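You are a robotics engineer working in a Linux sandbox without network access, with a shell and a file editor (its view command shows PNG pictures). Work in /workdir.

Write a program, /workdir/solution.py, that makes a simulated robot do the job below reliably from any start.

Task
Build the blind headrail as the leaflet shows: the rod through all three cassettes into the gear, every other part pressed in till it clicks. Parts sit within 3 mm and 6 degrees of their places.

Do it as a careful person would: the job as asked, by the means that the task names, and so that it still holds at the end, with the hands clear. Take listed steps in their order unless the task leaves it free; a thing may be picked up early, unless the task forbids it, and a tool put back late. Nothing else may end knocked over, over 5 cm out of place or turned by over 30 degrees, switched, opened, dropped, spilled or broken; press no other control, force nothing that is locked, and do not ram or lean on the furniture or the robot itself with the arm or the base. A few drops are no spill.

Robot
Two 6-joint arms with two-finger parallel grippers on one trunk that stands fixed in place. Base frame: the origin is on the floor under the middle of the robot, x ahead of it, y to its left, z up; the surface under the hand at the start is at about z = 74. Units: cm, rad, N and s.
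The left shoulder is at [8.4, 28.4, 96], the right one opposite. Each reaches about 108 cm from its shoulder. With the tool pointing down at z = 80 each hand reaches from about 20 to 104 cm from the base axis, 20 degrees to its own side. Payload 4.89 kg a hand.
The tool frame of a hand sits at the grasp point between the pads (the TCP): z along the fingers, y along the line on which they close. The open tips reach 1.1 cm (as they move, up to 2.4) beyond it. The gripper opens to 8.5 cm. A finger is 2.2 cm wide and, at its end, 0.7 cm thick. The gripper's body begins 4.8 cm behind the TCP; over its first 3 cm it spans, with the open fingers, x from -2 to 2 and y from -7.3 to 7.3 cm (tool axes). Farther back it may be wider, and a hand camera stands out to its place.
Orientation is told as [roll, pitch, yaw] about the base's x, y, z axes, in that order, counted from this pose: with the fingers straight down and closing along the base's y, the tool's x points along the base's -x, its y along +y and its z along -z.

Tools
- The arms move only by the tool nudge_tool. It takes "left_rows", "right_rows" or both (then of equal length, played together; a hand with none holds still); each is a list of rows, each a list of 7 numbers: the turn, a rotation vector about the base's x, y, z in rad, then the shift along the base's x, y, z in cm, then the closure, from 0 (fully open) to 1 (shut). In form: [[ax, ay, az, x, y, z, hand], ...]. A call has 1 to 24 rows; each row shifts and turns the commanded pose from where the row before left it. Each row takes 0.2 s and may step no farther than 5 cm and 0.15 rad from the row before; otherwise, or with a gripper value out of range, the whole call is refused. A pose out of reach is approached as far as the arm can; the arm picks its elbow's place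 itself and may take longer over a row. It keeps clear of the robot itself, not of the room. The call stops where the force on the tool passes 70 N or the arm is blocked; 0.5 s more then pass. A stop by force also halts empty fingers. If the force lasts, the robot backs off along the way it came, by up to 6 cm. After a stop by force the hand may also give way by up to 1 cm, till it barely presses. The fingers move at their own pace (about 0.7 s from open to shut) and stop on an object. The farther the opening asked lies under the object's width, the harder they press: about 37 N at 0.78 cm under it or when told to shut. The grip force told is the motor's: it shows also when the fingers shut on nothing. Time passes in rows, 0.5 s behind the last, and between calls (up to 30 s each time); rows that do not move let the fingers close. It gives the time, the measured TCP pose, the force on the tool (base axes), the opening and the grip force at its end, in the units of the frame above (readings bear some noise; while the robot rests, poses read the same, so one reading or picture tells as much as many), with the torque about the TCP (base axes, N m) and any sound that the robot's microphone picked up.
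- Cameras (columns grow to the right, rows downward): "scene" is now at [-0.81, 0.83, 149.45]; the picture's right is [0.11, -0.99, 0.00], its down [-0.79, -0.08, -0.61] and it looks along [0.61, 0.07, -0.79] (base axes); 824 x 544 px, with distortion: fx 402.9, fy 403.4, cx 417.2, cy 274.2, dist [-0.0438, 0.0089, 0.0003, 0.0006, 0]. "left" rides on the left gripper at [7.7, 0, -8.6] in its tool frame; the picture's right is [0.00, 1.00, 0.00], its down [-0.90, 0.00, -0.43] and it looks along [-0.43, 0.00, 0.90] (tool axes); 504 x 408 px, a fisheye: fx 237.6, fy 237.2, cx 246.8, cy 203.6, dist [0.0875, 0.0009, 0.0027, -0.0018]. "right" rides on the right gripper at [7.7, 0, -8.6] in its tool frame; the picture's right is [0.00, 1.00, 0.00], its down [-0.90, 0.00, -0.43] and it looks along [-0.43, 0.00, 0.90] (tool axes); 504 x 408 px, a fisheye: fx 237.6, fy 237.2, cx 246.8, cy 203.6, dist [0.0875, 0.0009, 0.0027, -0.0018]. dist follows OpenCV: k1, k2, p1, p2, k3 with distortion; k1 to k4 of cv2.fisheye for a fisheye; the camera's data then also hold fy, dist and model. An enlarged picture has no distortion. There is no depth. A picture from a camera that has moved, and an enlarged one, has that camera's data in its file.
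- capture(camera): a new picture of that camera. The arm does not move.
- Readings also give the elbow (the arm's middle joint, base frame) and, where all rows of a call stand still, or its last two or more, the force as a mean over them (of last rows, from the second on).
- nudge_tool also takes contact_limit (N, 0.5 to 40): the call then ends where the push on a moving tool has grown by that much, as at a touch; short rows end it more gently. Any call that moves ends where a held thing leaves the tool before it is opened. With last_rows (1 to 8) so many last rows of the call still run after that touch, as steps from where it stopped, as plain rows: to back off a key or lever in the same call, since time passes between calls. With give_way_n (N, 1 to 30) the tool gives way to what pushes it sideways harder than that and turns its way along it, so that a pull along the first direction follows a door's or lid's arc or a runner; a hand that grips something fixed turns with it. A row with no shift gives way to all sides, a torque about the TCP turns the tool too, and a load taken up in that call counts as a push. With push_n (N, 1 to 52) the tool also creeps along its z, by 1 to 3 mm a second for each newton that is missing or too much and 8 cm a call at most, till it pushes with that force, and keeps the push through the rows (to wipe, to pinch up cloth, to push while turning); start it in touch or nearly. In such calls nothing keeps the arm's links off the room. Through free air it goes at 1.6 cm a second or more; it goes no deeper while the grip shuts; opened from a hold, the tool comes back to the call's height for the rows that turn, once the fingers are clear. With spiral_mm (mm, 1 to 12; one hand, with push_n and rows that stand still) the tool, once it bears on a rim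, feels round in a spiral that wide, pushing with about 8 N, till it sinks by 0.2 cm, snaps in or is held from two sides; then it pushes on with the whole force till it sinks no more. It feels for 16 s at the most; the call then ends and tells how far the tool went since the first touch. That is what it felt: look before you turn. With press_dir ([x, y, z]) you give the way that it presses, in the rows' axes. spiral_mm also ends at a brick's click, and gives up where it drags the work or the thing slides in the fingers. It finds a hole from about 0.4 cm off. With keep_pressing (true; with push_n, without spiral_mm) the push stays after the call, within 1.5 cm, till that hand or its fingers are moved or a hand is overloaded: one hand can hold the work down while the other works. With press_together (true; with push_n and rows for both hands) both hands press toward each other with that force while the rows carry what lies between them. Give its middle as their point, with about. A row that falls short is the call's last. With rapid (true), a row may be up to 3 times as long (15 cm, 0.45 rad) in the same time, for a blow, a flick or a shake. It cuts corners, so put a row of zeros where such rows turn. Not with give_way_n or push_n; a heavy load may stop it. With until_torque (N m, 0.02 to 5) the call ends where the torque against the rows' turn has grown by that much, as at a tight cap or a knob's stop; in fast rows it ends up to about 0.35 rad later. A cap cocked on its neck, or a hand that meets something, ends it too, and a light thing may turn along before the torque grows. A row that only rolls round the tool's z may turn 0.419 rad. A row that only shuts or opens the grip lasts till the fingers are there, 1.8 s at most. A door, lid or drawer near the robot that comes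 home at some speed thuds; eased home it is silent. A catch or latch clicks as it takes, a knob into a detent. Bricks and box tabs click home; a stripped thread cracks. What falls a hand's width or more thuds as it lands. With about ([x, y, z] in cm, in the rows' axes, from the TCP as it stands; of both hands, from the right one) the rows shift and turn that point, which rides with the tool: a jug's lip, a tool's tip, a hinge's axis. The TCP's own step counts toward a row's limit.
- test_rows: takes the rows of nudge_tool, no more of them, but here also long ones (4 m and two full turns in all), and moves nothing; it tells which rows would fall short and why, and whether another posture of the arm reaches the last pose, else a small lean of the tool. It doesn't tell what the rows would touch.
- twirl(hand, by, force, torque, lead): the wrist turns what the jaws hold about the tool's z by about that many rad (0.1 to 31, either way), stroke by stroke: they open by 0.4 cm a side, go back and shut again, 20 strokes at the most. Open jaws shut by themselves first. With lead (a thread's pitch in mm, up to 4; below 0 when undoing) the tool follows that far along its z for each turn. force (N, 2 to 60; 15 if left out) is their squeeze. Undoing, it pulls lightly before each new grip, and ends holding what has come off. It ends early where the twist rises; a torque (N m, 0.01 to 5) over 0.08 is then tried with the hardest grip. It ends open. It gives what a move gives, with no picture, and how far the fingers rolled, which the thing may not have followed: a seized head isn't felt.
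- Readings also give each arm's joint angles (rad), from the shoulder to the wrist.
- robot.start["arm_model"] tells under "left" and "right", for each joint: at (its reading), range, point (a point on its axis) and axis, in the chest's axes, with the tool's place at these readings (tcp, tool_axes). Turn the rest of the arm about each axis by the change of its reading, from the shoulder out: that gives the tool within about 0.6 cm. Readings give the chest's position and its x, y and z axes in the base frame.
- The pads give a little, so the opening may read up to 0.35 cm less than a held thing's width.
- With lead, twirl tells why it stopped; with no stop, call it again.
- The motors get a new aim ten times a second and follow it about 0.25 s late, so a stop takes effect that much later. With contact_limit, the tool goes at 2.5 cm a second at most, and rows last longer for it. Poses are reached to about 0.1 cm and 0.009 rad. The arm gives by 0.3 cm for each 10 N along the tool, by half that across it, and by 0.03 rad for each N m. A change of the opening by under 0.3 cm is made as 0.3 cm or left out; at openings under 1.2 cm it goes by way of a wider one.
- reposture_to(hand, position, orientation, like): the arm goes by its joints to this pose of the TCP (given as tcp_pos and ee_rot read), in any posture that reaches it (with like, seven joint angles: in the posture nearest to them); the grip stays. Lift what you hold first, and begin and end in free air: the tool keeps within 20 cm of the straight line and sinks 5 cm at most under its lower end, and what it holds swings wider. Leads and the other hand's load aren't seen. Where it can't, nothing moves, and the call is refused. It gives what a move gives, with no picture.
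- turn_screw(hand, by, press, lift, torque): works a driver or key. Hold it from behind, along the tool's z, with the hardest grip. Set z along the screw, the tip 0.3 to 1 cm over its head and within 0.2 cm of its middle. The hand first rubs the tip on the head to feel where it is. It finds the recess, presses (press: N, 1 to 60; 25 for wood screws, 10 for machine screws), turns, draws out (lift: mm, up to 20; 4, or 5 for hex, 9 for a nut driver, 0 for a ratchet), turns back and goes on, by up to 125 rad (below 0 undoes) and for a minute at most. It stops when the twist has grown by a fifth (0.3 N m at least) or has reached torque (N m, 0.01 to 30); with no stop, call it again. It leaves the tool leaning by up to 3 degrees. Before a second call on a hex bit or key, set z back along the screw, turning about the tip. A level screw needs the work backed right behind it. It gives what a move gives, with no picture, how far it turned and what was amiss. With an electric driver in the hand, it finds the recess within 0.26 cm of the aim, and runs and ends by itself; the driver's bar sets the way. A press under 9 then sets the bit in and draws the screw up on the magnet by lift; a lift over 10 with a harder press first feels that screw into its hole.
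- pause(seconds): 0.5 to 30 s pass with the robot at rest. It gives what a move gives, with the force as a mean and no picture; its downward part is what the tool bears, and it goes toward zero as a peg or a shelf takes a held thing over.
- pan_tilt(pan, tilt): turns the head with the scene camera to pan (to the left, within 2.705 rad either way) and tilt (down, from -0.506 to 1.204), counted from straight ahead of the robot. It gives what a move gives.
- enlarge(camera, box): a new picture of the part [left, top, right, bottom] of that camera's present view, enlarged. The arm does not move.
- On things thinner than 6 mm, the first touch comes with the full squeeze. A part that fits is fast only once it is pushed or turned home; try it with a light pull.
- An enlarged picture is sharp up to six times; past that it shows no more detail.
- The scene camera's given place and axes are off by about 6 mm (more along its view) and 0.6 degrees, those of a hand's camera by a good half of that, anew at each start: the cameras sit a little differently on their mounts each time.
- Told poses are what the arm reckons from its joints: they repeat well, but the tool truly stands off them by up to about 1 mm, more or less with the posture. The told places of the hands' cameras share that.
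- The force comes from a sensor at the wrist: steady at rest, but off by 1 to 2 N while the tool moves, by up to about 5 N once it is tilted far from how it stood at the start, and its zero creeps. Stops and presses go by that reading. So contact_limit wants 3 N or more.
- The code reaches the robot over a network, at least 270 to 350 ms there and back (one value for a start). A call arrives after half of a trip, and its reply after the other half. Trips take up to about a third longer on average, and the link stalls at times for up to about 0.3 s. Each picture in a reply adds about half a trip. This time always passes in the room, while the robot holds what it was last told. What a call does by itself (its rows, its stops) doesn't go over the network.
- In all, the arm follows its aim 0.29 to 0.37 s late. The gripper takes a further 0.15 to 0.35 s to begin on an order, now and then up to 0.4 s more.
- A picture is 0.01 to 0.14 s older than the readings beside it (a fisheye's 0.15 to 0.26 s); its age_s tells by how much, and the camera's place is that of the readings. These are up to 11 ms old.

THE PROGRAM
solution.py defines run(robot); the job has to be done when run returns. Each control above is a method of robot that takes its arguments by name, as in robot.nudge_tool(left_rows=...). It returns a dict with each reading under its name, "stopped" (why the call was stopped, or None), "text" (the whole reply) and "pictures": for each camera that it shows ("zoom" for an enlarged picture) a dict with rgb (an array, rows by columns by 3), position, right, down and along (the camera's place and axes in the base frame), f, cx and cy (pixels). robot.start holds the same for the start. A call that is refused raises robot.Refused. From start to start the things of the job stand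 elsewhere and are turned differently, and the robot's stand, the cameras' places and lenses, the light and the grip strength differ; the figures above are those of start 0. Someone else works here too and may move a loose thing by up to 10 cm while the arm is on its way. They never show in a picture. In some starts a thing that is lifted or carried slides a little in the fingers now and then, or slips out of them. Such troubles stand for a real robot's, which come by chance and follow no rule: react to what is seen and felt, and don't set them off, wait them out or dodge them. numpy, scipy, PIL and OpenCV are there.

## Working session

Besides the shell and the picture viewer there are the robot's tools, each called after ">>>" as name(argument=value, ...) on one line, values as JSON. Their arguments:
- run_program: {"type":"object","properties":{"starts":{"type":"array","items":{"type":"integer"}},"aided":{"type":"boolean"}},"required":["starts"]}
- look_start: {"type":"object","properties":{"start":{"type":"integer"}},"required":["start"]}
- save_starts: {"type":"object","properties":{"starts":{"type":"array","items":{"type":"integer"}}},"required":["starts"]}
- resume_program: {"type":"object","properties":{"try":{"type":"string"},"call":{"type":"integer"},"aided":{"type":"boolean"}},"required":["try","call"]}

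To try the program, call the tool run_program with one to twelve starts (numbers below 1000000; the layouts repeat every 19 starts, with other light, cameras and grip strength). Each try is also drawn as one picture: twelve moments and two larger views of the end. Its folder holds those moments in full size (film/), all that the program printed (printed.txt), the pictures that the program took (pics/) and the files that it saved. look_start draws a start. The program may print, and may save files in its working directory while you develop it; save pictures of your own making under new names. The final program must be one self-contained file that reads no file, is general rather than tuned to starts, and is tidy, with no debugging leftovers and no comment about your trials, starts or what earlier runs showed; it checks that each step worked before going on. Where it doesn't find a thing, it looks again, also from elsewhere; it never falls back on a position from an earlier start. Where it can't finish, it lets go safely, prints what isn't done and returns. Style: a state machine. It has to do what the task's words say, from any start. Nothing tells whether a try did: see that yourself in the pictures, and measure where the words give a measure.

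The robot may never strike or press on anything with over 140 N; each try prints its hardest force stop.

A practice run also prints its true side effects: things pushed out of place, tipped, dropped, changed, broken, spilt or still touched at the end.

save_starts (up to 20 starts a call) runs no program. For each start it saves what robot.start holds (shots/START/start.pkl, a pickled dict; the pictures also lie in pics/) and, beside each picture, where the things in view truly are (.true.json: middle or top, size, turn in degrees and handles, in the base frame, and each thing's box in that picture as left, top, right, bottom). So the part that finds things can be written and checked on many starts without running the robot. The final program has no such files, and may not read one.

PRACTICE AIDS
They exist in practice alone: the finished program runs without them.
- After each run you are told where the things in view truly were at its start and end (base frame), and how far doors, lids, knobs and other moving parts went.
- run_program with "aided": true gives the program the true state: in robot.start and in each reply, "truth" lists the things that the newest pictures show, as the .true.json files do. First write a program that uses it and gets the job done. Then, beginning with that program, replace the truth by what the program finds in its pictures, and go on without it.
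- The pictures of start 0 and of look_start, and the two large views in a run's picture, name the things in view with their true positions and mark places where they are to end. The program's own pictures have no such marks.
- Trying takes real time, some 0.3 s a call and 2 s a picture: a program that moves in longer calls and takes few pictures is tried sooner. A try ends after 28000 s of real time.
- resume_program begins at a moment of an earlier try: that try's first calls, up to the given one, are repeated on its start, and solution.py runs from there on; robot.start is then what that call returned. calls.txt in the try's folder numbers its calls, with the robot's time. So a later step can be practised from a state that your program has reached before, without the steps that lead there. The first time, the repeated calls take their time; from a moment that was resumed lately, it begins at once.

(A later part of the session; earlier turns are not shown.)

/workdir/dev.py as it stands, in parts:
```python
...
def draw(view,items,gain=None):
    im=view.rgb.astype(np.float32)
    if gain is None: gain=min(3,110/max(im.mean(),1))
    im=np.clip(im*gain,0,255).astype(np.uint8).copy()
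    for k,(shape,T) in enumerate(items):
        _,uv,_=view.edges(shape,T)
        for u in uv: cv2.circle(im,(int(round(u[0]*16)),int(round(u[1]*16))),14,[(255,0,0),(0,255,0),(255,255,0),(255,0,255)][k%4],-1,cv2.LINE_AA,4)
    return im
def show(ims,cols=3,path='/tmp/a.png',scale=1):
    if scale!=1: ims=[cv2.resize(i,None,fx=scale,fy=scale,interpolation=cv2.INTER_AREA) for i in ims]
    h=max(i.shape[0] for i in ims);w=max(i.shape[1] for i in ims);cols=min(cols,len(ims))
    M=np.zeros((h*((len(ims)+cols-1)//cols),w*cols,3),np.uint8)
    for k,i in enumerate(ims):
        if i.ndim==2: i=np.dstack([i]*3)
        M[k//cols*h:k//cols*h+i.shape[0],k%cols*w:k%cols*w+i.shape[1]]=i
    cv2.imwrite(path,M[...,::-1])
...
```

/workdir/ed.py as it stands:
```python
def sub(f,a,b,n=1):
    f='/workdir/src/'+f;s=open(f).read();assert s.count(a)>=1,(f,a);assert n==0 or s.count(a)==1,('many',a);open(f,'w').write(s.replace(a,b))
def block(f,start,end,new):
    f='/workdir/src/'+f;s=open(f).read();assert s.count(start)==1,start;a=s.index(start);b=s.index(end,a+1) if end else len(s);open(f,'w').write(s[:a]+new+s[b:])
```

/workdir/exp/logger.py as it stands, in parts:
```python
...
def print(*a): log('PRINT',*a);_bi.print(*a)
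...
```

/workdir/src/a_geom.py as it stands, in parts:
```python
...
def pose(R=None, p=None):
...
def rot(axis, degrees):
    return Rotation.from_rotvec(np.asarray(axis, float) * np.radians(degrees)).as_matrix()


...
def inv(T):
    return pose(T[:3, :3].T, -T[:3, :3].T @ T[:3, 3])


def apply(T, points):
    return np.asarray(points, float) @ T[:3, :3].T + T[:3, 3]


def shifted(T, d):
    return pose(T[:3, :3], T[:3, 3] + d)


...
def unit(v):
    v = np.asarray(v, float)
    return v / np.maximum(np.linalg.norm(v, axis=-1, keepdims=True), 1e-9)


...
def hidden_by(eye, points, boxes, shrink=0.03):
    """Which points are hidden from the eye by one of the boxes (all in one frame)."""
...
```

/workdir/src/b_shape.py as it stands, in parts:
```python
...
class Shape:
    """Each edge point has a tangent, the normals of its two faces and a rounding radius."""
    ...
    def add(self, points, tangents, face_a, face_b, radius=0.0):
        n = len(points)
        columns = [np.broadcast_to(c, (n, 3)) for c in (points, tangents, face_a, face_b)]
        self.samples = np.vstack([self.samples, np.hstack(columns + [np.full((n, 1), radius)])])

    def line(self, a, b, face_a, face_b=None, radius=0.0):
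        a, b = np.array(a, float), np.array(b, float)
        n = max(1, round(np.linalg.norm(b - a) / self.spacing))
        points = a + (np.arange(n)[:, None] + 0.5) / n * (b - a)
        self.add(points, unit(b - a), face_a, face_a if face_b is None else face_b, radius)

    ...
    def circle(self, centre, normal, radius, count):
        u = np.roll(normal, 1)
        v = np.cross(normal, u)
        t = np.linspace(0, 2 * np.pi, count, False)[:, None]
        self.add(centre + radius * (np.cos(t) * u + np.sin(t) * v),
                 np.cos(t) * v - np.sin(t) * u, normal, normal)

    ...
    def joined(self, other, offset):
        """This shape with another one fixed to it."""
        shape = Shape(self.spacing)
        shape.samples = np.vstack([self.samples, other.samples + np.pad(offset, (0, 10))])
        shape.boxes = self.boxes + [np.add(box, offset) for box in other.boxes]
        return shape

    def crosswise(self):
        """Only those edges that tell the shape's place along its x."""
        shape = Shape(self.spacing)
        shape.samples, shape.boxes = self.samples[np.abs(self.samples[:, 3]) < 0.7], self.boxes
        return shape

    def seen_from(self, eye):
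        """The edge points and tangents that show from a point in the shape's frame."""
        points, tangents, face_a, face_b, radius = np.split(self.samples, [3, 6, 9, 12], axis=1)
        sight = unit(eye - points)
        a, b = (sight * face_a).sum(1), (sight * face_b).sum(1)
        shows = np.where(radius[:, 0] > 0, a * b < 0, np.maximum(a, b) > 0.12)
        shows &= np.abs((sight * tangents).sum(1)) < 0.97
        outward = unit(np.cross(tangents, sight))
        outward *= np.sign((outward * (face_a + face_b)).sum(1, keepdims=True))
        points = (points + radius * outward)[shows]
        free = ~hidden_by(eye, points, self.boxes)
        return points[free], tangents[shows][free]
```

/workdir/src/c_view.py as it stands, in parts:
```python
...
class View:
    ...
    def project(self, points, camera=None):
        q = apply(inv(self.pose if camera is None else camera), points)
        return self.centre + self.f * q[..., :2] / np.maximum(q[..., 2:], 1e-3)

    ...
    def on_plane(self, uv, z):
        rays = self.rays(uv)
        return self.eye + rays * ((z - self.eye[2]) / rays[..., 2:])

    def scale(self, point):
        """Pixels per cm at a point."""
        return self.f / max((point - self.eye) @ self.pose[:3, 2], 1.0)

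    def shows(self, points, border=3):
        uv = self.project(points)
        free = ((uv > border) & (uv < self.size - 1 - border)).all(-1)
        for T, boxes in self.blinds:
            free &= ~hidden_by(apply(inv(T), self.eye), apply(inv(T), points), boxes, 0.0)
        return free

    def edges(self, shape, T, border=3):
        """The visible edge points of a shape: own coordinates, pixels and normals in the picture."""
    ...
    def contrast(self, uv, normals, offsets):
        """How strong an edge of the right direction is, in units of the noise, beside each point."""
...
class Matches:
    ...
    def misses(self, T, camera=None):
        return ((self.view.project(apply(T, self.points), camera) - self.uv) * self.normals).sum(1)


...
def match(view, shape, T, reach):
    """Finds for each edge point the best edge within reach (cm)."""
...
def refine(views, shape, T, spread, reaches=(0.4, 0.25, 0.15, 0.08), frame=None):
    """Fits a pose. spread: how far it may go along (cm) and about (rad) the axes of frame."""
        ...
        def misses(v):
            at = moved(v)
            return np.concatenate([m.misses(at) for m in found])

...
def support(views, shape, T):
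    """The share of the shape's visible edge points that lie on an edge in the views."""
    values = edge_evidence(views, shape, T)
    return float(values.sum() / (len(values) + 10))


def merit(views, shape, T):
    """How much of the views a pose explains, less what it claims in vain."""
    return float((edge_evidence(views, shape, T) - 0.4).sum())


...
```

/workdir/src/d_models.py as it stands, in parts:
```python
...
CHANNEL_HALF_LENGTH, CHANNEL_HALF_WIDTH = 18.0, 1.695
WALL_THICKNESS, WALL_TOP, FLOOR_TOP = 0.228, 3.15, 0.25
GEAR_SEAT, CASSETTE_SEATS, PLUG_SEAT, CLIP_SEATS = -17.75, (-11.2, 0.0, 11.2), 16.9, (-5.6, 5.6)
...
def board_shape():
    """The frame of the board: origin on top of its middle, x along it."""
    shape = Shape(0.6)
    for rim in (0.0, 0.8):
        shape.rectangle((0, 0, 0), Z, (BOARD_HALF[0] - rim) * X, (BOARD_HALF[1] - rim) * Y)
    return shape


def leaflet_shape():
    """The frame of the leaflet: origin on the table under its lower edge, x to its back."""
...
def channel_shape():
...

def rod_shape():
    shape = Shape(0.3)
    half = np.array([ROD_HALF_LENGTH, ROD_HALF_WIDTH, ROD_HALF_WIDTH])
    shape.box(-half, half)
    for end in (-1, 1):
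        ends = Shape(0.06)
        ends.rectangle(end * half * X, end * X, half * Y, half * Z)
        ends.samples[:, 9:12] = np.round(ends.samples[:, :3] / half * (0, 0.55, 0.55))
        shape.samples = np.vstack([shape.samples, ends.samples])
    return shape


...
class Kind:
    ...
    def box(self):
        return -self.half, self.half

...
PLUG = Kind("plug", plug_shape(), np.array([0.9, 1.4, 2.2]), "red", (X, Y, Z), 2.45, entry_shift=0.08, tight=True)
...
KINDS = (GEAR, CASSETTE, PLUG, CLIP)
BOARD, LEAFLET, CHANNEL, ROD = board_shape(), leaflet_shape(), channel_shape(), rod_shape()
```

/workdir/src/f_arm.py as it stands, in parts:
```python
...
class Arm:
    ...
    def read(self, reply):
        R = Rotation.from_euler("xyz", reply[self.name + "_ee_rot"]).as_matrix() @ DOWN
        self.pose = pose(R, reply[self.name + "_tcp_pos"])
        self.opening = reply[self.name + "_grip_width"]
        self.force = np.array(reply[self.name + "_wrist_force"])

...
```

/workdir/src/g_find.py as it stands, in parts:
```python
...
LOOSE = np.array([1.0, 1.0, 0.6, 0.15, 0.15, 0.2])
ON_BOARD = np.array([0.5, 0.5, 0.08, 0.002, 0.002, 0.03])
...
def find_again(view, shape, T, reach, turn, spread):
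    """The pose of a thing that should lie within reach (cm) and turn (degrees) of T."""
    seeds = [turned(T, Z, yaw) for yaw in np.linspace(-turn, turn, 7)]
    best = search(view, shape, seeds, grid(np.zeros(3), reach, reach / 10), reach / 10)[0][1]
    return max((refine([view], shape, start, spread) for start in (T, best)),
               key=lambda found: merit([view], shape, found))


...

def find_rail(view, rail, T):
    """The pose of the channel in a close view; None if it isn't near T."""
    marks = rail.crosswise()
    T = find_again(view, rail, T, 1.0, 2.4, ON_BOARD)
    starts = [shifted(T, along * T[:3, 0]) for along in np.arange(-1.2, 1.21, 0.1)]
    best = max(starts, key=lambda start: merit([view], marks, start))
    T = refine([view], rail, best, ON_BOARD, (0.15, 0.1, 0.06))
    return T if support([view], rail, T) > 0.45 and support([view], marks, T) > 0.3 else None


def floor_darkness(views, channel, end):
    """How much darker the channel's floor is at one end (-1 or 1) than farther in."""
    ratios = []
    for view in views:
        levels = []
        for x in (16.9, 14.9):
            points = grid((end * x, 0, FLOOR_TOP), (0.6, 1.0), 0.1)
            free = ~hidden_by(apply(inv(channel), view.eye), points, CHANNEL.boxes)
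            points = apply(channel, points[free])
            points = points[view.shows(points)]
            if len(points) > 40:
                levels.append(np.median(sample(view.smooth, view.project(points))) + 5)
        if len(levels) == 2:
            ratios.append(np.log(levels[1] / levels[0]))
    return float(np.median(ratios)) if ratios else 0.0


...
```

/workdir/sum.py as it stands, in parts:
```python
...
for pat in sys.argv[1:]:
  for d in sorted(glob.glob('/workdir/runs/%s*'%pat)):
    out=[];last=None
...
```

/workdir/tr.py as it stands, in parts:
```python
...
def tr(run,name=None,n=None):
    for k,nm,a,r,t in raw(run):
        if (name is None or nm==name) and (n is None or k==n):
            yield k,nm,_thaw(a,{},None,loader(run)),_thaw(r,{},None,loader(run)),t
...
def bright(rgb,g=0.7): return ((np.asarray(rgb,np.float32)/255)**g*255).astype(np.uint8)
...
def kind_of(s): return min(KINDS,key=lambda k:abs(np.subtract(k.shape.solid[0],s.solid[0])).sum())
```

View /tmp/a.png

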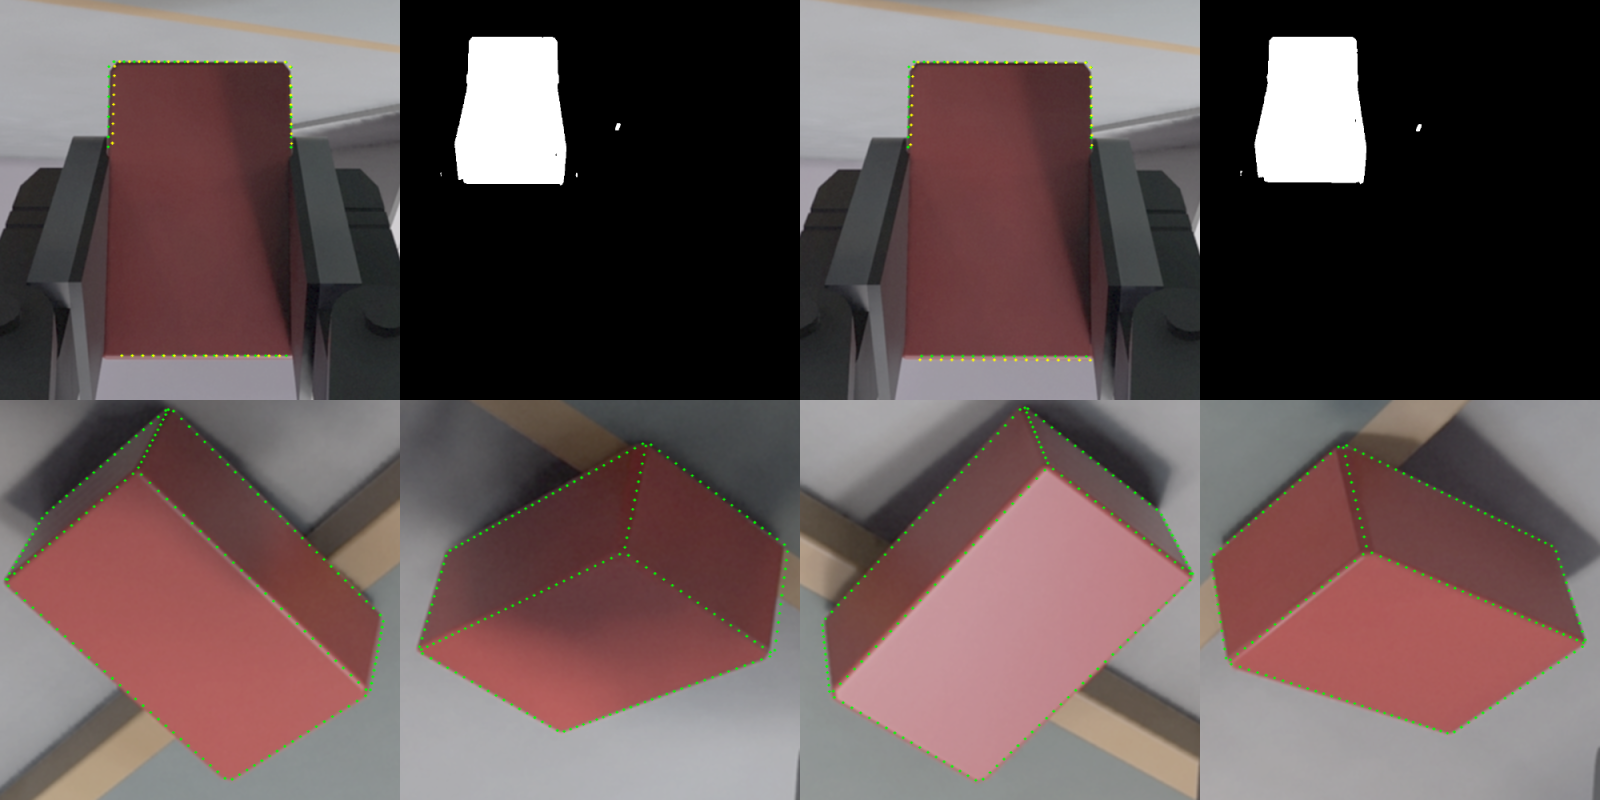

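```bash
cd /workdir && grep -B9 -A3 "^PRINT PICK" runs/020_start3/out.txt | cut -c1-210; grep -v '^   \[' runs/020_start2/out.txt | grep -B7 -A4 "^PRINT INSP" | cut -c1-200; for s in 0 2 3; do grep -v '^   \[' runs/020_start$s/out.txt | grep -A7 "== PUSH_ROD" | grep -v ==| cut -c1-130; done; grep -h "seating" runs/020*/out.txt | cut -c1-130
```

```text
  > way_up 0.0s cassette sure 28 sup 0.88 [66.16  5.78 76.31] x[ 0.12  0.99 -0.  ] z[-0.99  0.12 -0.01] TRUE d=[-0.04 -0.02  0.01] yaw -98.0 tilt 90
== PICK call 132 t 234.7 real 225 cassette [66.16  5.78 76.31] x[ 0.12  0.99 -0.  ] z[-0.99  0.12 -0.01]
   [134] t=239.1 l 8  [66.03, 5.72, 83.76] [-0.002, -0.003, -0.127] F [-0.6, -0.5, 0.2] w 4.55  
   [135] t=241.2 l 3  [66.04, 5.74, 83.77] [-0.002, -0.003, -0.127] F [-0.5, -0.1, 0.1] w 7.07  
   [136] enlarge left 
  > find_again 0.0s cassette sup 0.88 moved [ 0.04 -0.    0.03] 0.3deg TRUE d=[ 0.   -0.02  0.04] yaw -98.0 tilt 90
   [137] t=244.0 l 6 6 [66.21, 5.83, 81.28] [-0.002, -0.003, -0.127] F [0.4, -0.5, 0.7] w 7.07  
   [138] t=246.9 l 10 6 [66.24, 5.85, 77.82] [-0.002, -0.003, -0.127] F [-0.2, -0.3, 0.7] w 7.07  
   [139] t=249.7 l 3  [66.23, 5.81, 77.75] [-0.002, -0.003, -0.127] F [0.3, -0.2, 0.7] w 0.0  
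PRINT PICK: the left hand doesn't hold what it should
== RECOVER call 139 t 249.7 real 234 cassette [66.2   5.78 76.33] x[0.12 0.99 0.  ] z[-0.99  0.12 -0.  ]
   [140] t=251.6 l 3  [66.23, 5.81, 77.75] [-0.002, -0.003, -0.127] F [0.3, 0.0, 0.4] w 1.21  
   [141] t=253.8 l 6  [66.15, 5.82, 81.78] [-0.002, -0.003, -0.127] F [0.3, -0.6, -0.2] w 1.21  
  > find_held 0.1s clip sup 0.87 moved [ 0.   -0.01 -0.01] 0.1deg TRUE d=[-0.03  0.08  0.06] yaw -90.0 tilt 0
  > seating [0.   0.01 0.01] [-0.   0.1 -0.1] clicked True TRUE [0.   0.1  0.05] tilt 0
== SURVEY call 518 t 941.4 real 924 clip 
== CHOOSE call 527 t 947.1 real 935 clip 
== INSPECT call 527 t 947.1 real 935 clip [53.03 41.53 75.7 ] x[-0.91  0.41 -0.  ] z[-0. -0.  1.]
  > find_near 0.1s clip []
  > find_near 0.1s clip []
PRINT INSPECT: no clip shows where one was seen
== RECOVER call 533 t 960.4 real 941 clip [53.03 41.53 75.7 ] x[-0.91  0.41 -0.  ] z[-0. -0.  1.]
== SURVEY call 536 t 967.1 real 945 clip [53.03 41.53 75.7 ] x[-0.91  0.41 -0.  ] z[-0. -0.  1.]
  > find_parts 4.6s [('clip', 0.87, 'd=[0.16 0.07 0.  ] yaw ')]
== CHOOSE call 545 t 970.7 real 959 clip [53.03 41.53 75.7 ] x[-0.91  0.41 -0.  ] z[-0. -0.  1.]
  > slide_rod 0.0s [ 0.    0.05 -0.  ] TRUE d=[0.03 0.04 0.08] yaw -90.0 tilt 1
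  > slide_rod 0.0s [-0.   -0.05  0.  ] TRUE d=[ 0.04 -0.02  0.05] yaw -90.0 tilt 0
  > find_near 0.2s plug [0.89, 0.89, 0.73, 0.55]
  > way_up 0.0s plug sure 0 sup 0.89 [ 61.21 -42.27  75.55] x[-0.01 -0.26  0.97] z[-0.07 -0.96 -0.26] TRUE d=[-0.09 -0.07  0.05] y
  > slide_rod 0.0s [ 0.    0.15 -0.  ] TRUE d=[0.01 0.06 0.11] yaw -90.0 tilt 1
  > slide_rod 0.0s [0. 0. 0.] TRUE d=[ 0.11 -0.03  0.05] yaw -90.0 tilt 0
  > find_near 0.2s plug [0.84, 0.84, 0.84]
  > way_up 0.0s plug sure 0 sup 0.84 [ 44.93 -23.34  75.94] x[0.01 0.02 1.  ] z[-0.85 -0.53  0.01] TRUE d=[-0.07  0.06  0.14] yaw 
  > slide_rod 0.0s [ 0.   0.2 -0. ] TRUE d=[-0.01  0.06  0.22] yaw -90.0 tilt 1
  > slide_rod 0.0s [-0.  -0.1  0. ] TRUE d=[ 0.08 -0.15  0.05] yaw -90.0 tilt 0
  > find_near 0.2s plug [0.84, 0.84, 0.84]
  > way_up 0.0s plug sure 0 sup 0.84 [74.14 -0.56 75.98] x[-0.01 -0.01  1.  ] z[ 0.37 -0.93 -0.01] TRUE d=[-0.06  0.04  0.18] yaw 
  > seating [-0.24 -0.03 -0.09] [ 0.2 -5.9  0.2] clicked False TRUE [-0.25 -0.1   0.15] tilt 6
  > seating [0.05 0.02 0.04] [ 0.   0.4 -0.1] clicked True TRUE [ 0.05 -0.1   0.05] tilt 0
  > seating [-0.01  0.02  0.06] [-0.1  0.  -0.1] clicked False TRUE [0.   0.   0.15] tilt 0
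  > seating [ 0.02 -0.01 -0.  ] [-0.1  0.1  0. ] clicked True TRUE [0.   0.1  0.05] tilt 0
  > seating [-0.02  0.01  0.04] [-0.2  0.2 -0.1] clicked False TRUE [0.   0.   0.15] tilt 0
  > seating [0.03 0.01 0.02] [-0.1  0.3 -0.1] clicked True TRUE [0.   0.   0.05] tilt 0
  > seating [-0.06  0.01  0.03] [ 0.1 -0.1 -0.3] clicked False TRUE [0.   0.   0.15] tilt 0
  > seating [-0.12 -0.01  0.  ] [-0.   0.4 -0.2] clicked True TRUE [ 0.   -0.1   0.05] tilt 0
  > seating [-0.2   0.02  0.01] [-0.  -6.3 -0.1] clicked False TRUE [-0.15  0.    0.05] tilt 6
  > seating [0.11 0.02 0.04] [ 0.  -1.3 -0.1] clicked True TRUE [-0.05  0.1   0.05] tilt 0
  > seating [ 0.01 -0.    0.07] [-0.1  0.1 -0.1] clicked False TRUE [-0.    0.    0.15] tilt 0
  > seating [ 0.03 -0.01  0.02] [-0.1  0.2 -0.1] clicked True TRUE [-0.    0.1   0.05] tilt 0
  > seating [-0.02  0.01  0.04] [-0.   0.  -0.1] clicked False TRUE [0.   0.   0.15] tilt 0
  > seating [ 0.04 -0.   -0.01] [-0.1 -0.1 -0.1] clicked True TRUE [0.   0.   0.05] tilt 0
  > seating [0.01 0.01 0.03] [ 0.1  0.1 -0.3] clicked False TRUE [0.   0.   0.15] tilt 0
  > seating [-0.04 -0.   -0.01] [ 0.  -0.2 -0.3] clicked True TRUE [0.   0.   0.05] tilt 0
  > seating [-0.03 -0.02  0.24] [ 0.1 -1.  -0.1] clicked True TRUE [ 0.1  -0.1   0.05] tilt 0
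  > seating [-0.01  0.01  0.03] [-0.   0.2 -0. ] clicked False TRUE [0.1  0.   0.15] tilt 0
  > seating [0.   0.01 0.01] [-0.   0.1 -0.1] clicked True TRUE [0.   0.1  0.05] tilt 0
  > seating [0.04 0.02 0.04] [ 0.1  0.1 -0.2] clicked False TRUE [-0.1   0.    0.15] tilt 0
  > seating [ 0.  0. -0.] [ 0.1  0.2 -0.1] clicked True TRUE [0.   0.   0.05] tilt 0
  > seating [-0.23  0.01 -0.03] [-0.2 -5.9 -0.1] clicked False TRUE [-0.25  0.    0.15] tilt 6
  > seating [0.12 0.03 0.05] [ 0.1 -1.4 -0. ] clicked True TRUE [-0.05  0.    0.05] tilt 0
  > seating [0.62 0.05 0.23] [-0.   0.3  0.1] clicked False TRUE [0.   0.1  0.15] tilt 0
  > seating [ 0.02 -0.    0.01] [-0.   0.2 -0. ] clicked True TRUE [0.   0.   0.05] tilt 0
  > seating [-0.02  0.01  0.05] [-0.1 -0.  -0.2] clicked False TRUE [-0.1   0.    0.15] tilt 0
  > seating [0.03 0.   0.01] [-0.1  0.3 -0.2] clicked True TRUE [0.   0.   0.05] tilt 0
  > seating [-0.04  0.03  0.05] [ 0.1 -0.  -0.1] clicked False TRUE [-0.1   0.    0.15] tilt 0
  > seating [-0.04  0.    0.01] [ 0.  -0.3 -0.1] clicked True TRUE [ 0.   -0.1   0.05] tilt 0
  > seating [-0.06 -0.03  0.24] [-0.1  3.   0.1] clicked True TRUE [ 0.1  -0.    0.05] tilt 0
  > seating [-0.02  0.01  0.03] [0.1 0.2 0.1] clicked False TRUE [0.   0.1  0.15] tilt 0
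  > seating [0.01 0.01 0.  ] [0.1 0.1 0.1] clicked True TRUE [0.   0.   0.05] tilt 0
  > seating [ 0.04 -0.    0.03] [ 0.   0.1 -0. ] clicked False TRUE [0.   0.   0.15] tilt 0
  > seating [ 0.01 -0.   -0.  ] [ 0.   0.3 -0. ] clicked True TRUE [0.   0.   0.05] tilt 0
```

```bash
cd /workdir && for s in 0 2 3; do sed -n '/== FEED_ROD/,/== SURVEY/p' runs/020_start$s/out.txt | grep -v enlarge | cut -c1-150 | sed 's/\[-\?0.[0-9]*, -\?0.[0-9]*, -\?[0-9].[0-9]*\] F/F/' | tail -22 | head -19; echo; done | head -64; grep -v '^   \[' runs/020_start3/out.txt | grep -B6 "seating \[0.62" | cut -c1-160
```

```text
   [389] t=723.5 r 4 8 [56.23, -11.25, 79.03] F [0.4, -0.8, -2.4] w 0.49  
   [390] t=725.5 r 3  [56.25, -11.23, 79.05] F [-0.2, -0.2, 0.3] w 2.01  
   [391] t=727.9 r 7  [56.19, -11.21, 83.07] F [-0.1, -0.2, 0.1] w 2.01  
== PUSH_ROD call 391 t 727.9 real 695 rod 
   [392] t=730.0 r 3  [56.19, -11.21, 83.06] F [0.2, -0.1, 0.3] w 3.99  
   [394] t=732.7 r 6  [56.07, -26.98, 83.3] F [0.2, -0.1, 0.3] w 3.99  
  > slide_rod 0.0s [ 0.    0.05 -0.  ] TRUE d=[0.03 0.04 0.08] yaw -90.0 tilt 1
   [396] t=735.5 r 3  [56.05, -26.97, 83.33] F [0.0, -0.3, 0.2] w 0.0  
   [397] t=737.7 r 6 5 [56.16, -26.24, 81.13] F [0.1, -0.3, 1.0] w 0.0  
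   [398] t=739.9 r 6 5 [56.2, -26.24, 78.69] F [-0.2, -0.1, 0.6] w 0.0  
   [399] t=745.0 r 20 8 [56.16, -18.83, 78.64] F [0.1, -0.5, 0.3] w 0.0  
   [400] t=749.4 r 17 8 [56.19, -12.75, 78.68] F [0.2, -0.7, 0.6] w 0.0  
   [401] t=751.9 r 7 8 [56.28, -10.41, 78.69] F [0.1, -0.6, 0.5] w 0.0  
   [402] t=756.4 r 18 8 [56.27, -8.37, 78.67] F [-0.1, -0.4, 0.5] w 0.0  
   [403] t=758.1 r 3  [56.25, -8.87, 78.67] F [0.1, -0.3, 0.8] w 0.0  
   [404] t=760.5 r 7  [56.22, -8.88, 82.73] F [0.4, -0.3, 0.7] w 0.0  
   [405] t=762.7 r 3  [56.22, -8.88, 82.73] F [0.2, -0.3, 0.6] w 3.99  
   [407] t=764.5 r 2  [56.21, -9.79, 83.28] F [0.3, 0.0, 0.3] w 3.99  
  > slide_rod 0.0s [-0.   -0.05  0.  ] TRUE d=[ 0.04 -0.02  0.05] yaw -90.0 tilt 0

   [370] t=668.9 r 8 8 [61.28, -6.5, 79.25] F [-0.4, -1.0, -3.4] w 0.47  
   [371] t=671.0 r 3  [61.28, -6.52, 79.33] F [0.2, 0.1, -0.5] w 2.02  
   [372] t=673.4 r 7  [61.27, -6.53, 83.34] F [-0.2, 0.3, -0.7] w 2.02  
== PUSH_ROD call 372 t 673.4 real 655 rod 
   [373] t=675.4 r 3  [61.27, -6.53, 83.32] F [-0.1, 0.4, -0.3] w 4.0  
   [375] t=677.9 r 6  [61.03, -22.54, 83.52] F [-0.3, 0.2, -0.2] w 4.0  
  > slide_rod 0.0s [ 0.    0.15 -0.  ] TRUE d=[0.01 0.06 0.11] yaw -90.0 tilt 1
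   [377] t=680.5 r 3  [61.03, -22.5, 83.51] F [-0.5, 0.4, -0.2] w 0.0  
   [378] t=682.9 r 7 5 [61.18, -21.51, 81.1] F [-0.2, 0.1, -0.1] w 0.0  
   [379] t=685.0 r 6 5 [61.21, -21.52, 78.69] F [-0.4, 0.2, -0.1] w 0.0  
   [380] t=689.9 r 20 8 [61.23, -13.88, 78.73] F [0.2, -0.3, -0.1] w 0.0  
   [381] t=694.0 r 16 8 [61.23, -7.93, 78.7] F [0.1, -0.1, -0.1] w 0.0  
   [382] t=696.5 r 7 8 [61.26, -5.58, 78.68] F [0.3, 0.1, -0.1] w 0.0  
   [383] t=701.1 r 18 8 [61.28, -3.53, 78.74] F [0.1, -0.3, -0.3] w 0.0  
   [384] t=702.6 r 3  [61.27, -4.0, 78.73] F [0.1, 0.2, -0.5] w 0.0  
   [385] t=705.0 r 7  [61.29, -3.99, 82.7] F [-0.1, 0.3, -0.6] w 0.0  
   [386] t=707.1 r 3  [61.29, -3.98, 82.7] F [-0.1, 0.1, -0.4] w 4.0  
   [388] t=708.8 r 2  [61.23, -4.9, 83.33] F [-0.2, 0.2, -0.4] w 4.0  
  > slide_rod 0.0s [0. 0. 0.] TRUE d=[ 0.11 -0.03  0.05] yaw -90.0 tilt 0

   [396] t=717.0 r 9 8 [61.48, -1.32, 78.75] F [-0.1, -2.4, 3.4] w 0.49  
   [397] t=719.4 r 3  [61.46, -1.29, 78.76] F [-0.2, -0.1, 0.7] w 2.0  
   [398] t=721.8 r 7  [61.41, -1.29, 82.6] F [0.4, 0.2, 0.0] w 2.0  
== PUSH_ROD call 398 t 721.8 real 700 rod 
   [399] t=723.9 r 3  [61.41, -1.29, 82.6] F [0.4, -0.2, 0.4] w 4.0  
   [401] t=726.5 r 6  [61.35, -16.99, 83.45] F [-0.4, 0.0, 0.3] w 4.0  
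  > slide_rod 0.0s [ 0.   0.2 -0. ] TRUE d=[-0.01  0.06  0.22] yaw -90.0 tilt 1
   [403] t=729.2 r 3  [61.35, -16.96, 83.45] F [-0.3, -0.2, 0.5] w 0.0  
   [404] t=731.4 r 6 5 [61.39, -16.14, 81.1] F [0.1, -0.3, 0.3] w 0.0  
   [405] t=733.5 r 6 5 [61.39, -16.12, 78.67] F [-0.4, -0.2, 0.5] w 0.0  
   [406] t=738.3 r 19 8 [61.32, -8.99, 78.67] F [0.1, -0.5, 0.3] w 0.0  
   [407] t=742.6 r 17 8 [61.38, -2.83, 78.66] F [0.0, -0.9, 1.0] w 0.0  
   [408] t=745.0 r 7 8 [61.4, -0.56, 78.7] F [-0.2, -0.5, 0.7] w 0.0  
   [409] t=749.7 r 19 8 [61.43, 1.45, 78.72] F [0.0, -0.5, 0.2] w 0.0  
   [410] t=751.3 r 3  [61.43, 0.91, 78.71] F [-0.2, 0.3, 0.7] w 0.0  
   [411] t=753.6 r 7  [61.41, 0.95, 82.68] F [0.3, -0.4, 0.5] w 0.0  
   [412] t=755.8 r 3  [61.42, 0.95, 82.67] F [0.1, 0.0, 0.3] w 4.0  
   [414] t=757.5 r 2  [61.47, 0.02, 83.28] F [0.4, 0.1, 0.6] w 4.0  
  > slide_rod 0.0s [-0.  -0.1  0. ] TRUE d=[ 0.08 -0.15  0.05] yaw -90.0 tilt 0

  > find_held 0.1s cassette sup 0.85 moved [-0.    0.   -0.01] 0.1deg TRUE d=[ 0.07 -0.04  0.01] yaw -90.0 tilt 0
  > find_rail 0.1s sup 0.94 marks 0.50 moved [-0.    0.    0.01] 0.02deg TRUE d=[0.15 0.04 0.01] yaw -90.0 tilt 0
== LOWER call 193 t 351.4 real 323 cassette [61.37 29.46 81.11] x[ 0.01 -1.    0.  ] z[0. 0. 1.]
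== PRESS call 197 t 361.4 real 333 cassette [61.38 29.37 77.45] x[ 0.01 -1.    0.  ] z[0. 0. 1.]
  > find_rail 0.1s sup 0.85 marks 0.39 moved [-0.01  0.6   0.03] 0.02deg TRUE d=[0.14 0.64 0.03] yaw -90.0 tilt 0
  > find_held 0.1s cassette sup 0.83 moved [ 0.62 -0.05 -0.23] 0.3deg TRUE d=[-0.01  0.02  0.11] yaw -90.0 tilt 0
  > seating [0.62 0.05 0.23] [-0.   0.3  0.1] clicked False TRUE [0.   0.1  0.15] tilt 0
```

```bash
cd /workdir && cat > /tmp/t8.py <<'EOF'
exec(open('/workdir/tr.py').read())
import sys
ims=[]
for run in sorted(os.path.basename(d) for p in sys.argv[1:] for d in glob.glob('/workdir/runs/%s*'%p)):
    E=[]
    for k,nm,(v,s,T),r,t in tr(run,'find_rail'):
        c=[x for x in t if 'channel' in x['name']]
        if not c or r is None: continue
        C=pose(rot(Z,c[0]['yaw']),np.subtract(c[0]['centre'],(0,0,1.7)))
        e=(inv(C)@r)[0,3];E.append(e)
        if abs(e)>.2:
            m=s.crosswise();print(run,k,'err %.2f prior %.2f'%(e,(inv(C)@T)[0,3]),'n',len(v.edges(m,r)[0]),'merit %.1f true %.1f'%(merit([v],m,r),merit([v],m,shifted(r,-e*r[:3,0]))),'sc %.0f'%v.scale(v.on_plane(v.size/2,77)))
            ims.append(draw(v,[(m,r),(m,shifted(r,-e*r[:3,0]))]))
    print(run,np.round(E,2))
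if ims: show(ims[:4],2)
EOF
python3 /tmp/t8.py 020
```

```text
020_start0 [-0.01  0.02 -0.04  0.03  0.    0.02  0.04 -0.    0.01  0.03 -0.07 -0.05  0.02  0.01  0.09  0.08 -0.03  0.01]
020_start2 [-0.03 -0.03 -0.03 -0.05 -0.06 -0.1  -0.07 -0.06 -0.09 -0.02 -0.02  0.04  0.04  0.06  0.06 -0.01 -0.01 -0.12 -0.    0.03  0.02  0.04 -0.01  0.    0.02 -0.09 -0.05 -0.06
 -0.04 -0.04]
020_start3 198 err -0.64 prior -0.04 n 29 merit 3.5 true 1.6 sc 28
020_start3 [ 0.01  0.02 -0.02 -0.03 -0.03 -0.04 -0.64 -0.03 -0.03 -0.01 -0.04 -0.04 -0.05  0.03  0.05  0.04  0.03 -0.06  0.04  0.05  0.06 -0.02 -0.04 -0.01 -0.04 -0.03 -0.01 -0.02
  0.05  0.04]
```

View /tmp/a.png

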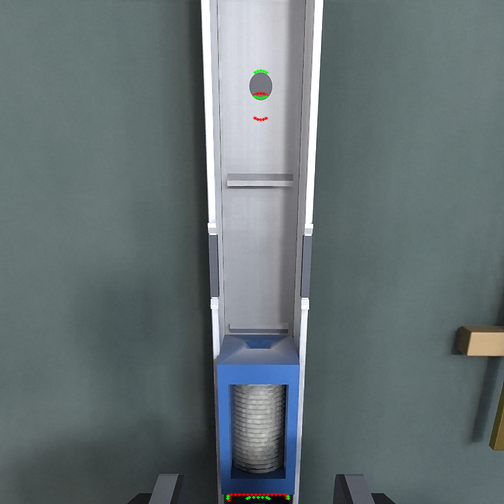

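```bash
cd /workdir && cat > /tmp/t9.py <<'EOF'
exec(open('/workdir/tr.py').read())
ims=[]
def crop(v,C,p,half,size=500,g=.8,marks=()):
    w=apply(C,p);uv=v.project(w);h=int(half*v.scale(w));z=size/(2*h)
    im=cv2.resize(cv2.getRectSubPix(bright(v.rgb,g),(2*h,2*h),tuple(map(float,uv))),(size,size),interpolation=cv2.INTER_CUBIC)
    for q,c in marks:
        for u in v.project(apply(C,q)): cv2.circle(im,tuple(int(16*c) for c in ((u-uv)*z+size/2-.5)),20,c,-1,cv2.LINE_AA,4)
    return im
if __name__=='__main__':
  for k,nm,a,r,t in tr('020_start3','adjust'):
    V=a[0]
    if len(V)>=5 and len(a[1])==1:
        C=r[1][0]
        for v in V: v.pose=v.told@r[0]
        end=-1 if apply(inv(C),V[0].on_plane(V[0].size/2,76))[0]<0 else 1
        for v in V[:4]:
            ims.append(crop(v,C,(end*7.2,0,1.5),3.2,marks=[([(end*8.52,y,.25) for y in (-1.2,0,1.2)],(255,0,0)),([(end*x,y,3.15) for x in (6.6,4.6) for y in (-1.58,1.58)],(0,255,0))]))
  show(ims,4,scale=.8)
EOF
python3 /tmp/t9.py
```

```text
(no output)
```

View /tmp/a.png

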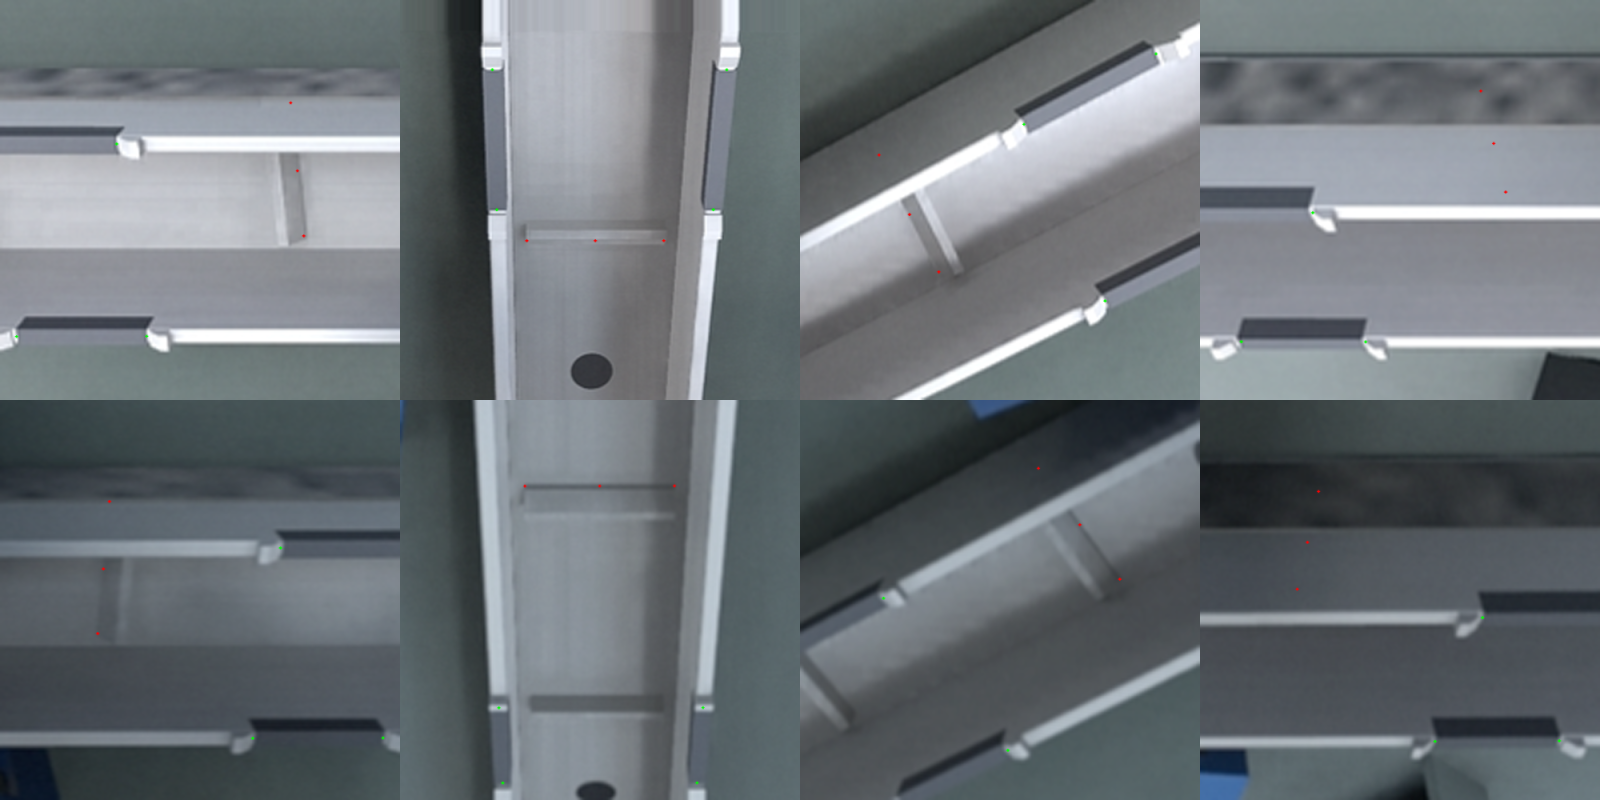

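```bash
cd /workdir && cat > /tmp/t10.py <<'EOF'
exec(open('/workdir/tr.py').read())
xs=np.arange(2.3,3.6,.02);zs=np.arange(.1,1.3,.02)
xl=np.arange(.7,1.9,.02);zl=np.arange(2.9,3.7,.02)
H=np.zeros((len(zs),len(xs)));N=H.copy();HL=np.zeros((len(zl),len(xl)));NL=HL.copy()
def acc(v,C,x0,sg,xs,zs,ys,H,N,hide=True):
    xx,zz=np.meshgrid(xs,zs)
    for y in ys:
        P=np.column_stack([x0+sg*xx.ravel(),np.full(xx.size,y),zz.ravel()])
        W=apply(C,P);ok=v.shows(W,6)
        if hide: ok&=~hidden_by(apply(inv(C),v.eye),P,CHANNEL.boxes[1:])
        if ok.sum()<xx.size*.9: continue
        uv=v.project(W);al=unit(v.project(apply(C,P+.02*Y))-uv);c=v.contrast(uv,al[:,::-1]*(1,-1),np.zeros(1))[:,0]
        H+=(np.sqrt(c)*ok).reshape(H.shape);N+=ok.reshape(H.shape)
for run in ('020_start0','020_start2','020_start3'):
  for k,nm,a,r,t in tr(run,'adjust'):
    V=a[0]
    if len(a[1])==1:
        C=r[1][0]
        for v in V:
            v.pose=v.told@r[0]
            for s in CASSETTE_SEATS:
                for sg in (-1,1): acc(v,C,s,sg,xs,zs,(-.9,-.3,.3,.9),H,N)
            for s in CLIP_SEATS:
                for sg in (-1,1): acc(v,C,s,sg,xl,zl,(-1.58,1.58),HL,NL,False)
ims=[]
from scipy.ndimage import maximum_filter
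for h,n,a,b in ((H,N,xs,zs),(HL,NL,xl,zl)):
    h=h/np.maximum(n,1);m=(h==maximum_filter(h,7))&(h>np.percentile(h,85))
    print([(round(a[j],2),round(b[i],2),round(h[i,j],2)) for i,j in zip(*np.nonzero(m))])
    ims.append(cv2.resize(cv2.applyColorMap((255*(h-h.min())/(h.max()-h.min())).astype(np.uint8)[::-1],cv2.COLORMAP_INFERNO)[...,::-1],None,fx=7,fy=7,interpolation=0))
show(ims,2)
EOF
python3 /tmp/t10.py
```

```text
[(np.float64(2.76), np.float64(0.1), np.float64(3.01)), (np.float64(2.96), np.float64(0.1), np.float64(2.9)), (np.float64(2.82), np.float64(0.24), np.float64(2.7)), (np.float64(2.6), np.float64(0.3), np.float64(3.13)), (np.float64(3.16), np.float64(0.36), np.float64(2.92)), (np.float64(3.08), np.float64(0.64), np.float64(4.31)), (np.float64(2.86), np.float64(0.68), np.float64(3.11))]
[(np.float64(1.38), np.float64(3.16), np.float64(2.95)), (np.float64(1.0), np.float64(3.2), np.float64(5.77)), (np.float64(1.36), np.float64(3.36), np.float64(4.48))]
```

View /tmp/a.png

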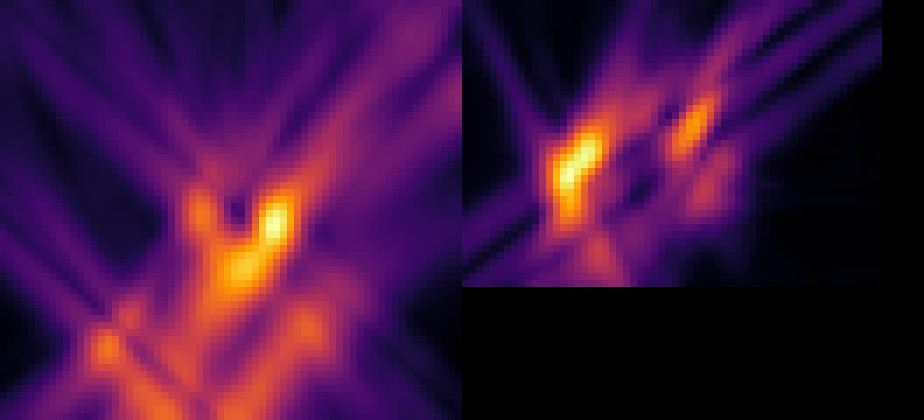

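```bash
cd /workdir && cat > /tmp/e1.py <<'EOF'
exec(open('/workdir/ed.py').read())
sub('d_models.py','''def rod_shape():''','''def ribs_shape():
    """What only a close view shows of the channel: the ribs on its floor and the ends of the dark marks."""
    shape = Shape(0.25)
    middle = CHANNEL_HALF_WIDTH - WALL_THICKNESS / 2
    for way in (-1, 1):
        for seat, x in itertools.product(CASSETTE_SEATS, (2.86, 3.08)):
            shape.line((seat + way * x, -1.1, 0.65), (seat + way * x, 1.1, 0.65), Z)
        for seat, side in itertools.product(CLIP_SEATS, (-1, 1)):
            shape.add([(seat + way, side * middle + y, WALL_TOP + 0.03) for y in np.linspace(-0.06, 0.06, 4)], Y, Z, Z)
    return shape


def rod_shape():''')
sub('d_models.py','BOARD, LEAFLET, CHANNEL, ROD = board_shape(), leaflet_shape(), channel_shape(), rod_shape()','BOARD, LEAFLET, CHANNEL, RIBS, ROD = board_shape(), leaflet_shape(), channel_shape(), ribs_shape(), rod_shape()')
block('g_find.py','def find_rail','def floor_darkness','''def find_rail(view, rail, T):
    """The pose of the channel in a close view; None if it isn't near T."""
    rail = rail.joined(RIBS, np.zeros(3))
    marks = rail.crosswise()
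    found = find_again(view, rail, T, 1.0, 2.4, ON_BOARD)
    along = found[:3, 0]
    found = shifted(found, along * (along @ (T - found)[:3, 3]))
    shift = max(np.arange(-1.2, 1.21, 0.06), key=lambda d: merit([view], marks, shifted(found, d * along)) - 8 * abs(d))
    T = refine([view], rail, shifted(found, shift * along), ON_BOARD, (0.15, 0.1, 0.06))
    return T if support([view], rail, T) > 0.45 and support([view], marks, T) > 0.25 else None


''')
sub('b_shape.py','''        shows = np.where(radius[:, 0] > 0, a * b < 0, np.maximum(a, b) > 0.12)
''','''        shows = np.where(radius[:, 0] > 0.1, a * b < 0, np.maximum(a, b) > 0.12)
''')
sub('b_shape.py','''        outward = unit(np.cross(tangents, sight))
''','''        outward = unit(np.where((a * b < 0)[:, None], np.cross(tangents, sight), face_a + face_b))
''')
EOF
python3 /tmp/e1.py; cat > /tmp/t8.py <<'EOF'
exec(open('/workdir/tr.py').read())
import sys
for run in sorted(os.path.basename(d) for p in sys.argv[1:] for d in glob.glob('/workdir/runs/%s*'%p)):
    E=[];S=[];G=[]
    for k,nm,(v,s,T),r,t in tr(run,'find_rail'):
        c=[x for x in t if 'channel' in x['name']]
        if not c: continue
        C=pose(rot(Z,c[0]['yaw']),np.subtract(c[0]['centre'],(0,0,1.7)))
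        r=find_rail(v,s,T)
        if r is None: print(k,'NONE');continue
        m=s.joined(RIBS,np.zeros(3)).crosswise()
        e=(inv(C)@r)[0,3];E.append(e);S.append(support([v],m,r))
        G.append(merit([v],m,r)-max(merit([v],m,shifted(r,d*r[:3,0])) for d in np.arange(-1.2,1.2,.06) if abs(d)>.2))
    print(run,'err max %.2f sd %.3f'%(np.abs(E).max(),np.std(E)),'marks min %.2f'%min(S),'gap',np.round(sorted(G)[:5]))
EOF
python3 /tmp/t8.py 020
cat > /tmp/t11.py <<'EOF'
exec(open('/workdir/tr.py').read())
import sys
# fit plug dims with rounding
sets=[]
for run in ('020_start0','020_start2','020_start3'):
    last={}
    for k,nm,(V,kd,T),r,t in tr(run,'way_up'):
        if kd is PLUG: last[V[0].n]=(V,T)
    sets+=list(last.values())[:1]
    for k,nm,(v,s,T),r,t in tr(run,'find_held'):
        if kind_of(s) is PLUG and k<490: sets.append(([v],refine([v],PLUG.shape,T,[.1,.1,.1,.002,.002,.002],(.15,.1))))
def build(q):
    s=Shape(.15);s.box(-np.array(q[:3]),q[:3],radius=q[3]);return s
for q in [(.87,1.365,2.17,0),(.9,1.4,2.2,.099),(.9,1.4,2.2,.08),(.9,1.4,2.2,.05),(.89,1.39,2.19,.05),(.89,1.39,2.19,.08),(.88,1.38,2.18,.03)]:
    s=build(q);o=[]
    for V,T in sets:
        T=refine(V,s,T,[.1,.1,.1,.002,.002,.002] if len(V)==1 else LOOSE,(.15,.1,.07));ms=[match(v,s,T,.08) for v in V]
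        o.append(np.sqrt(np.average(np.concatenate([m.misses(T) for m in ms])**2,weights=np.concatenate([m.weights for m in ms]))))
    print(q,np.round(o,2),np.mean(o).round(3))
EOF
python3 /tmp/t11.py
```

```text
020_start0 err max 0.06 sd 0.033 marks min 0.59 gap [13. 16. 18. 27. 29.]
020_start2 err max 0.12 sd 0.047 marks min 0.57 gap [15. 16. 23. 24. 25.]
020_start3 err max 0.06 sd 0.034 marks min 0.60 gap [20. 20. 22. 24. 27.]
(0.87, 1.365, 2.17, 0) [1.15 1.64 1.5  2.11 1.17 1.74 2.02 1.28 1.03 1.84 0.8 ] 1.479
(0.9, 1.4, 2.2, 0.099) [1.07 1.09 1.41 1.17 1.31 1.73 1.88 1.14 0.63 0.96 0.75] 1.195
(0.9, 1.4, 2.2, 0.08) [1.04 1.02 1.32 0.71 1.27 1.66 2.06 1.1  0.89 1.03 0.71] 1.164
(0.9, 1.4, 2.2, 0.05) [1.13 1.05 1.4  0.64 1.04 1.76 2.13 1.22 1.48 1.2  0.9 ] 1.267
(0.89, 1.39, 2.19, 0.05) [1.03 1.24 1.32 1.47 1.2  1.62 2.   1.1  1.05 1.12 0.79] 1.268
(0.89, 1.39, 2.19, 0.08) [1.12 1.26 1.52 1.5  1.29 1.56 1.68 1.21 0.68 1.07 0.65] 1.232
(0.88, 1.38, 2.18, 0.03) [1.08 1.48 1.41 2.12 1.31 1.59 1.83 1.1  0.6  1.15 0.76] 1.311
```

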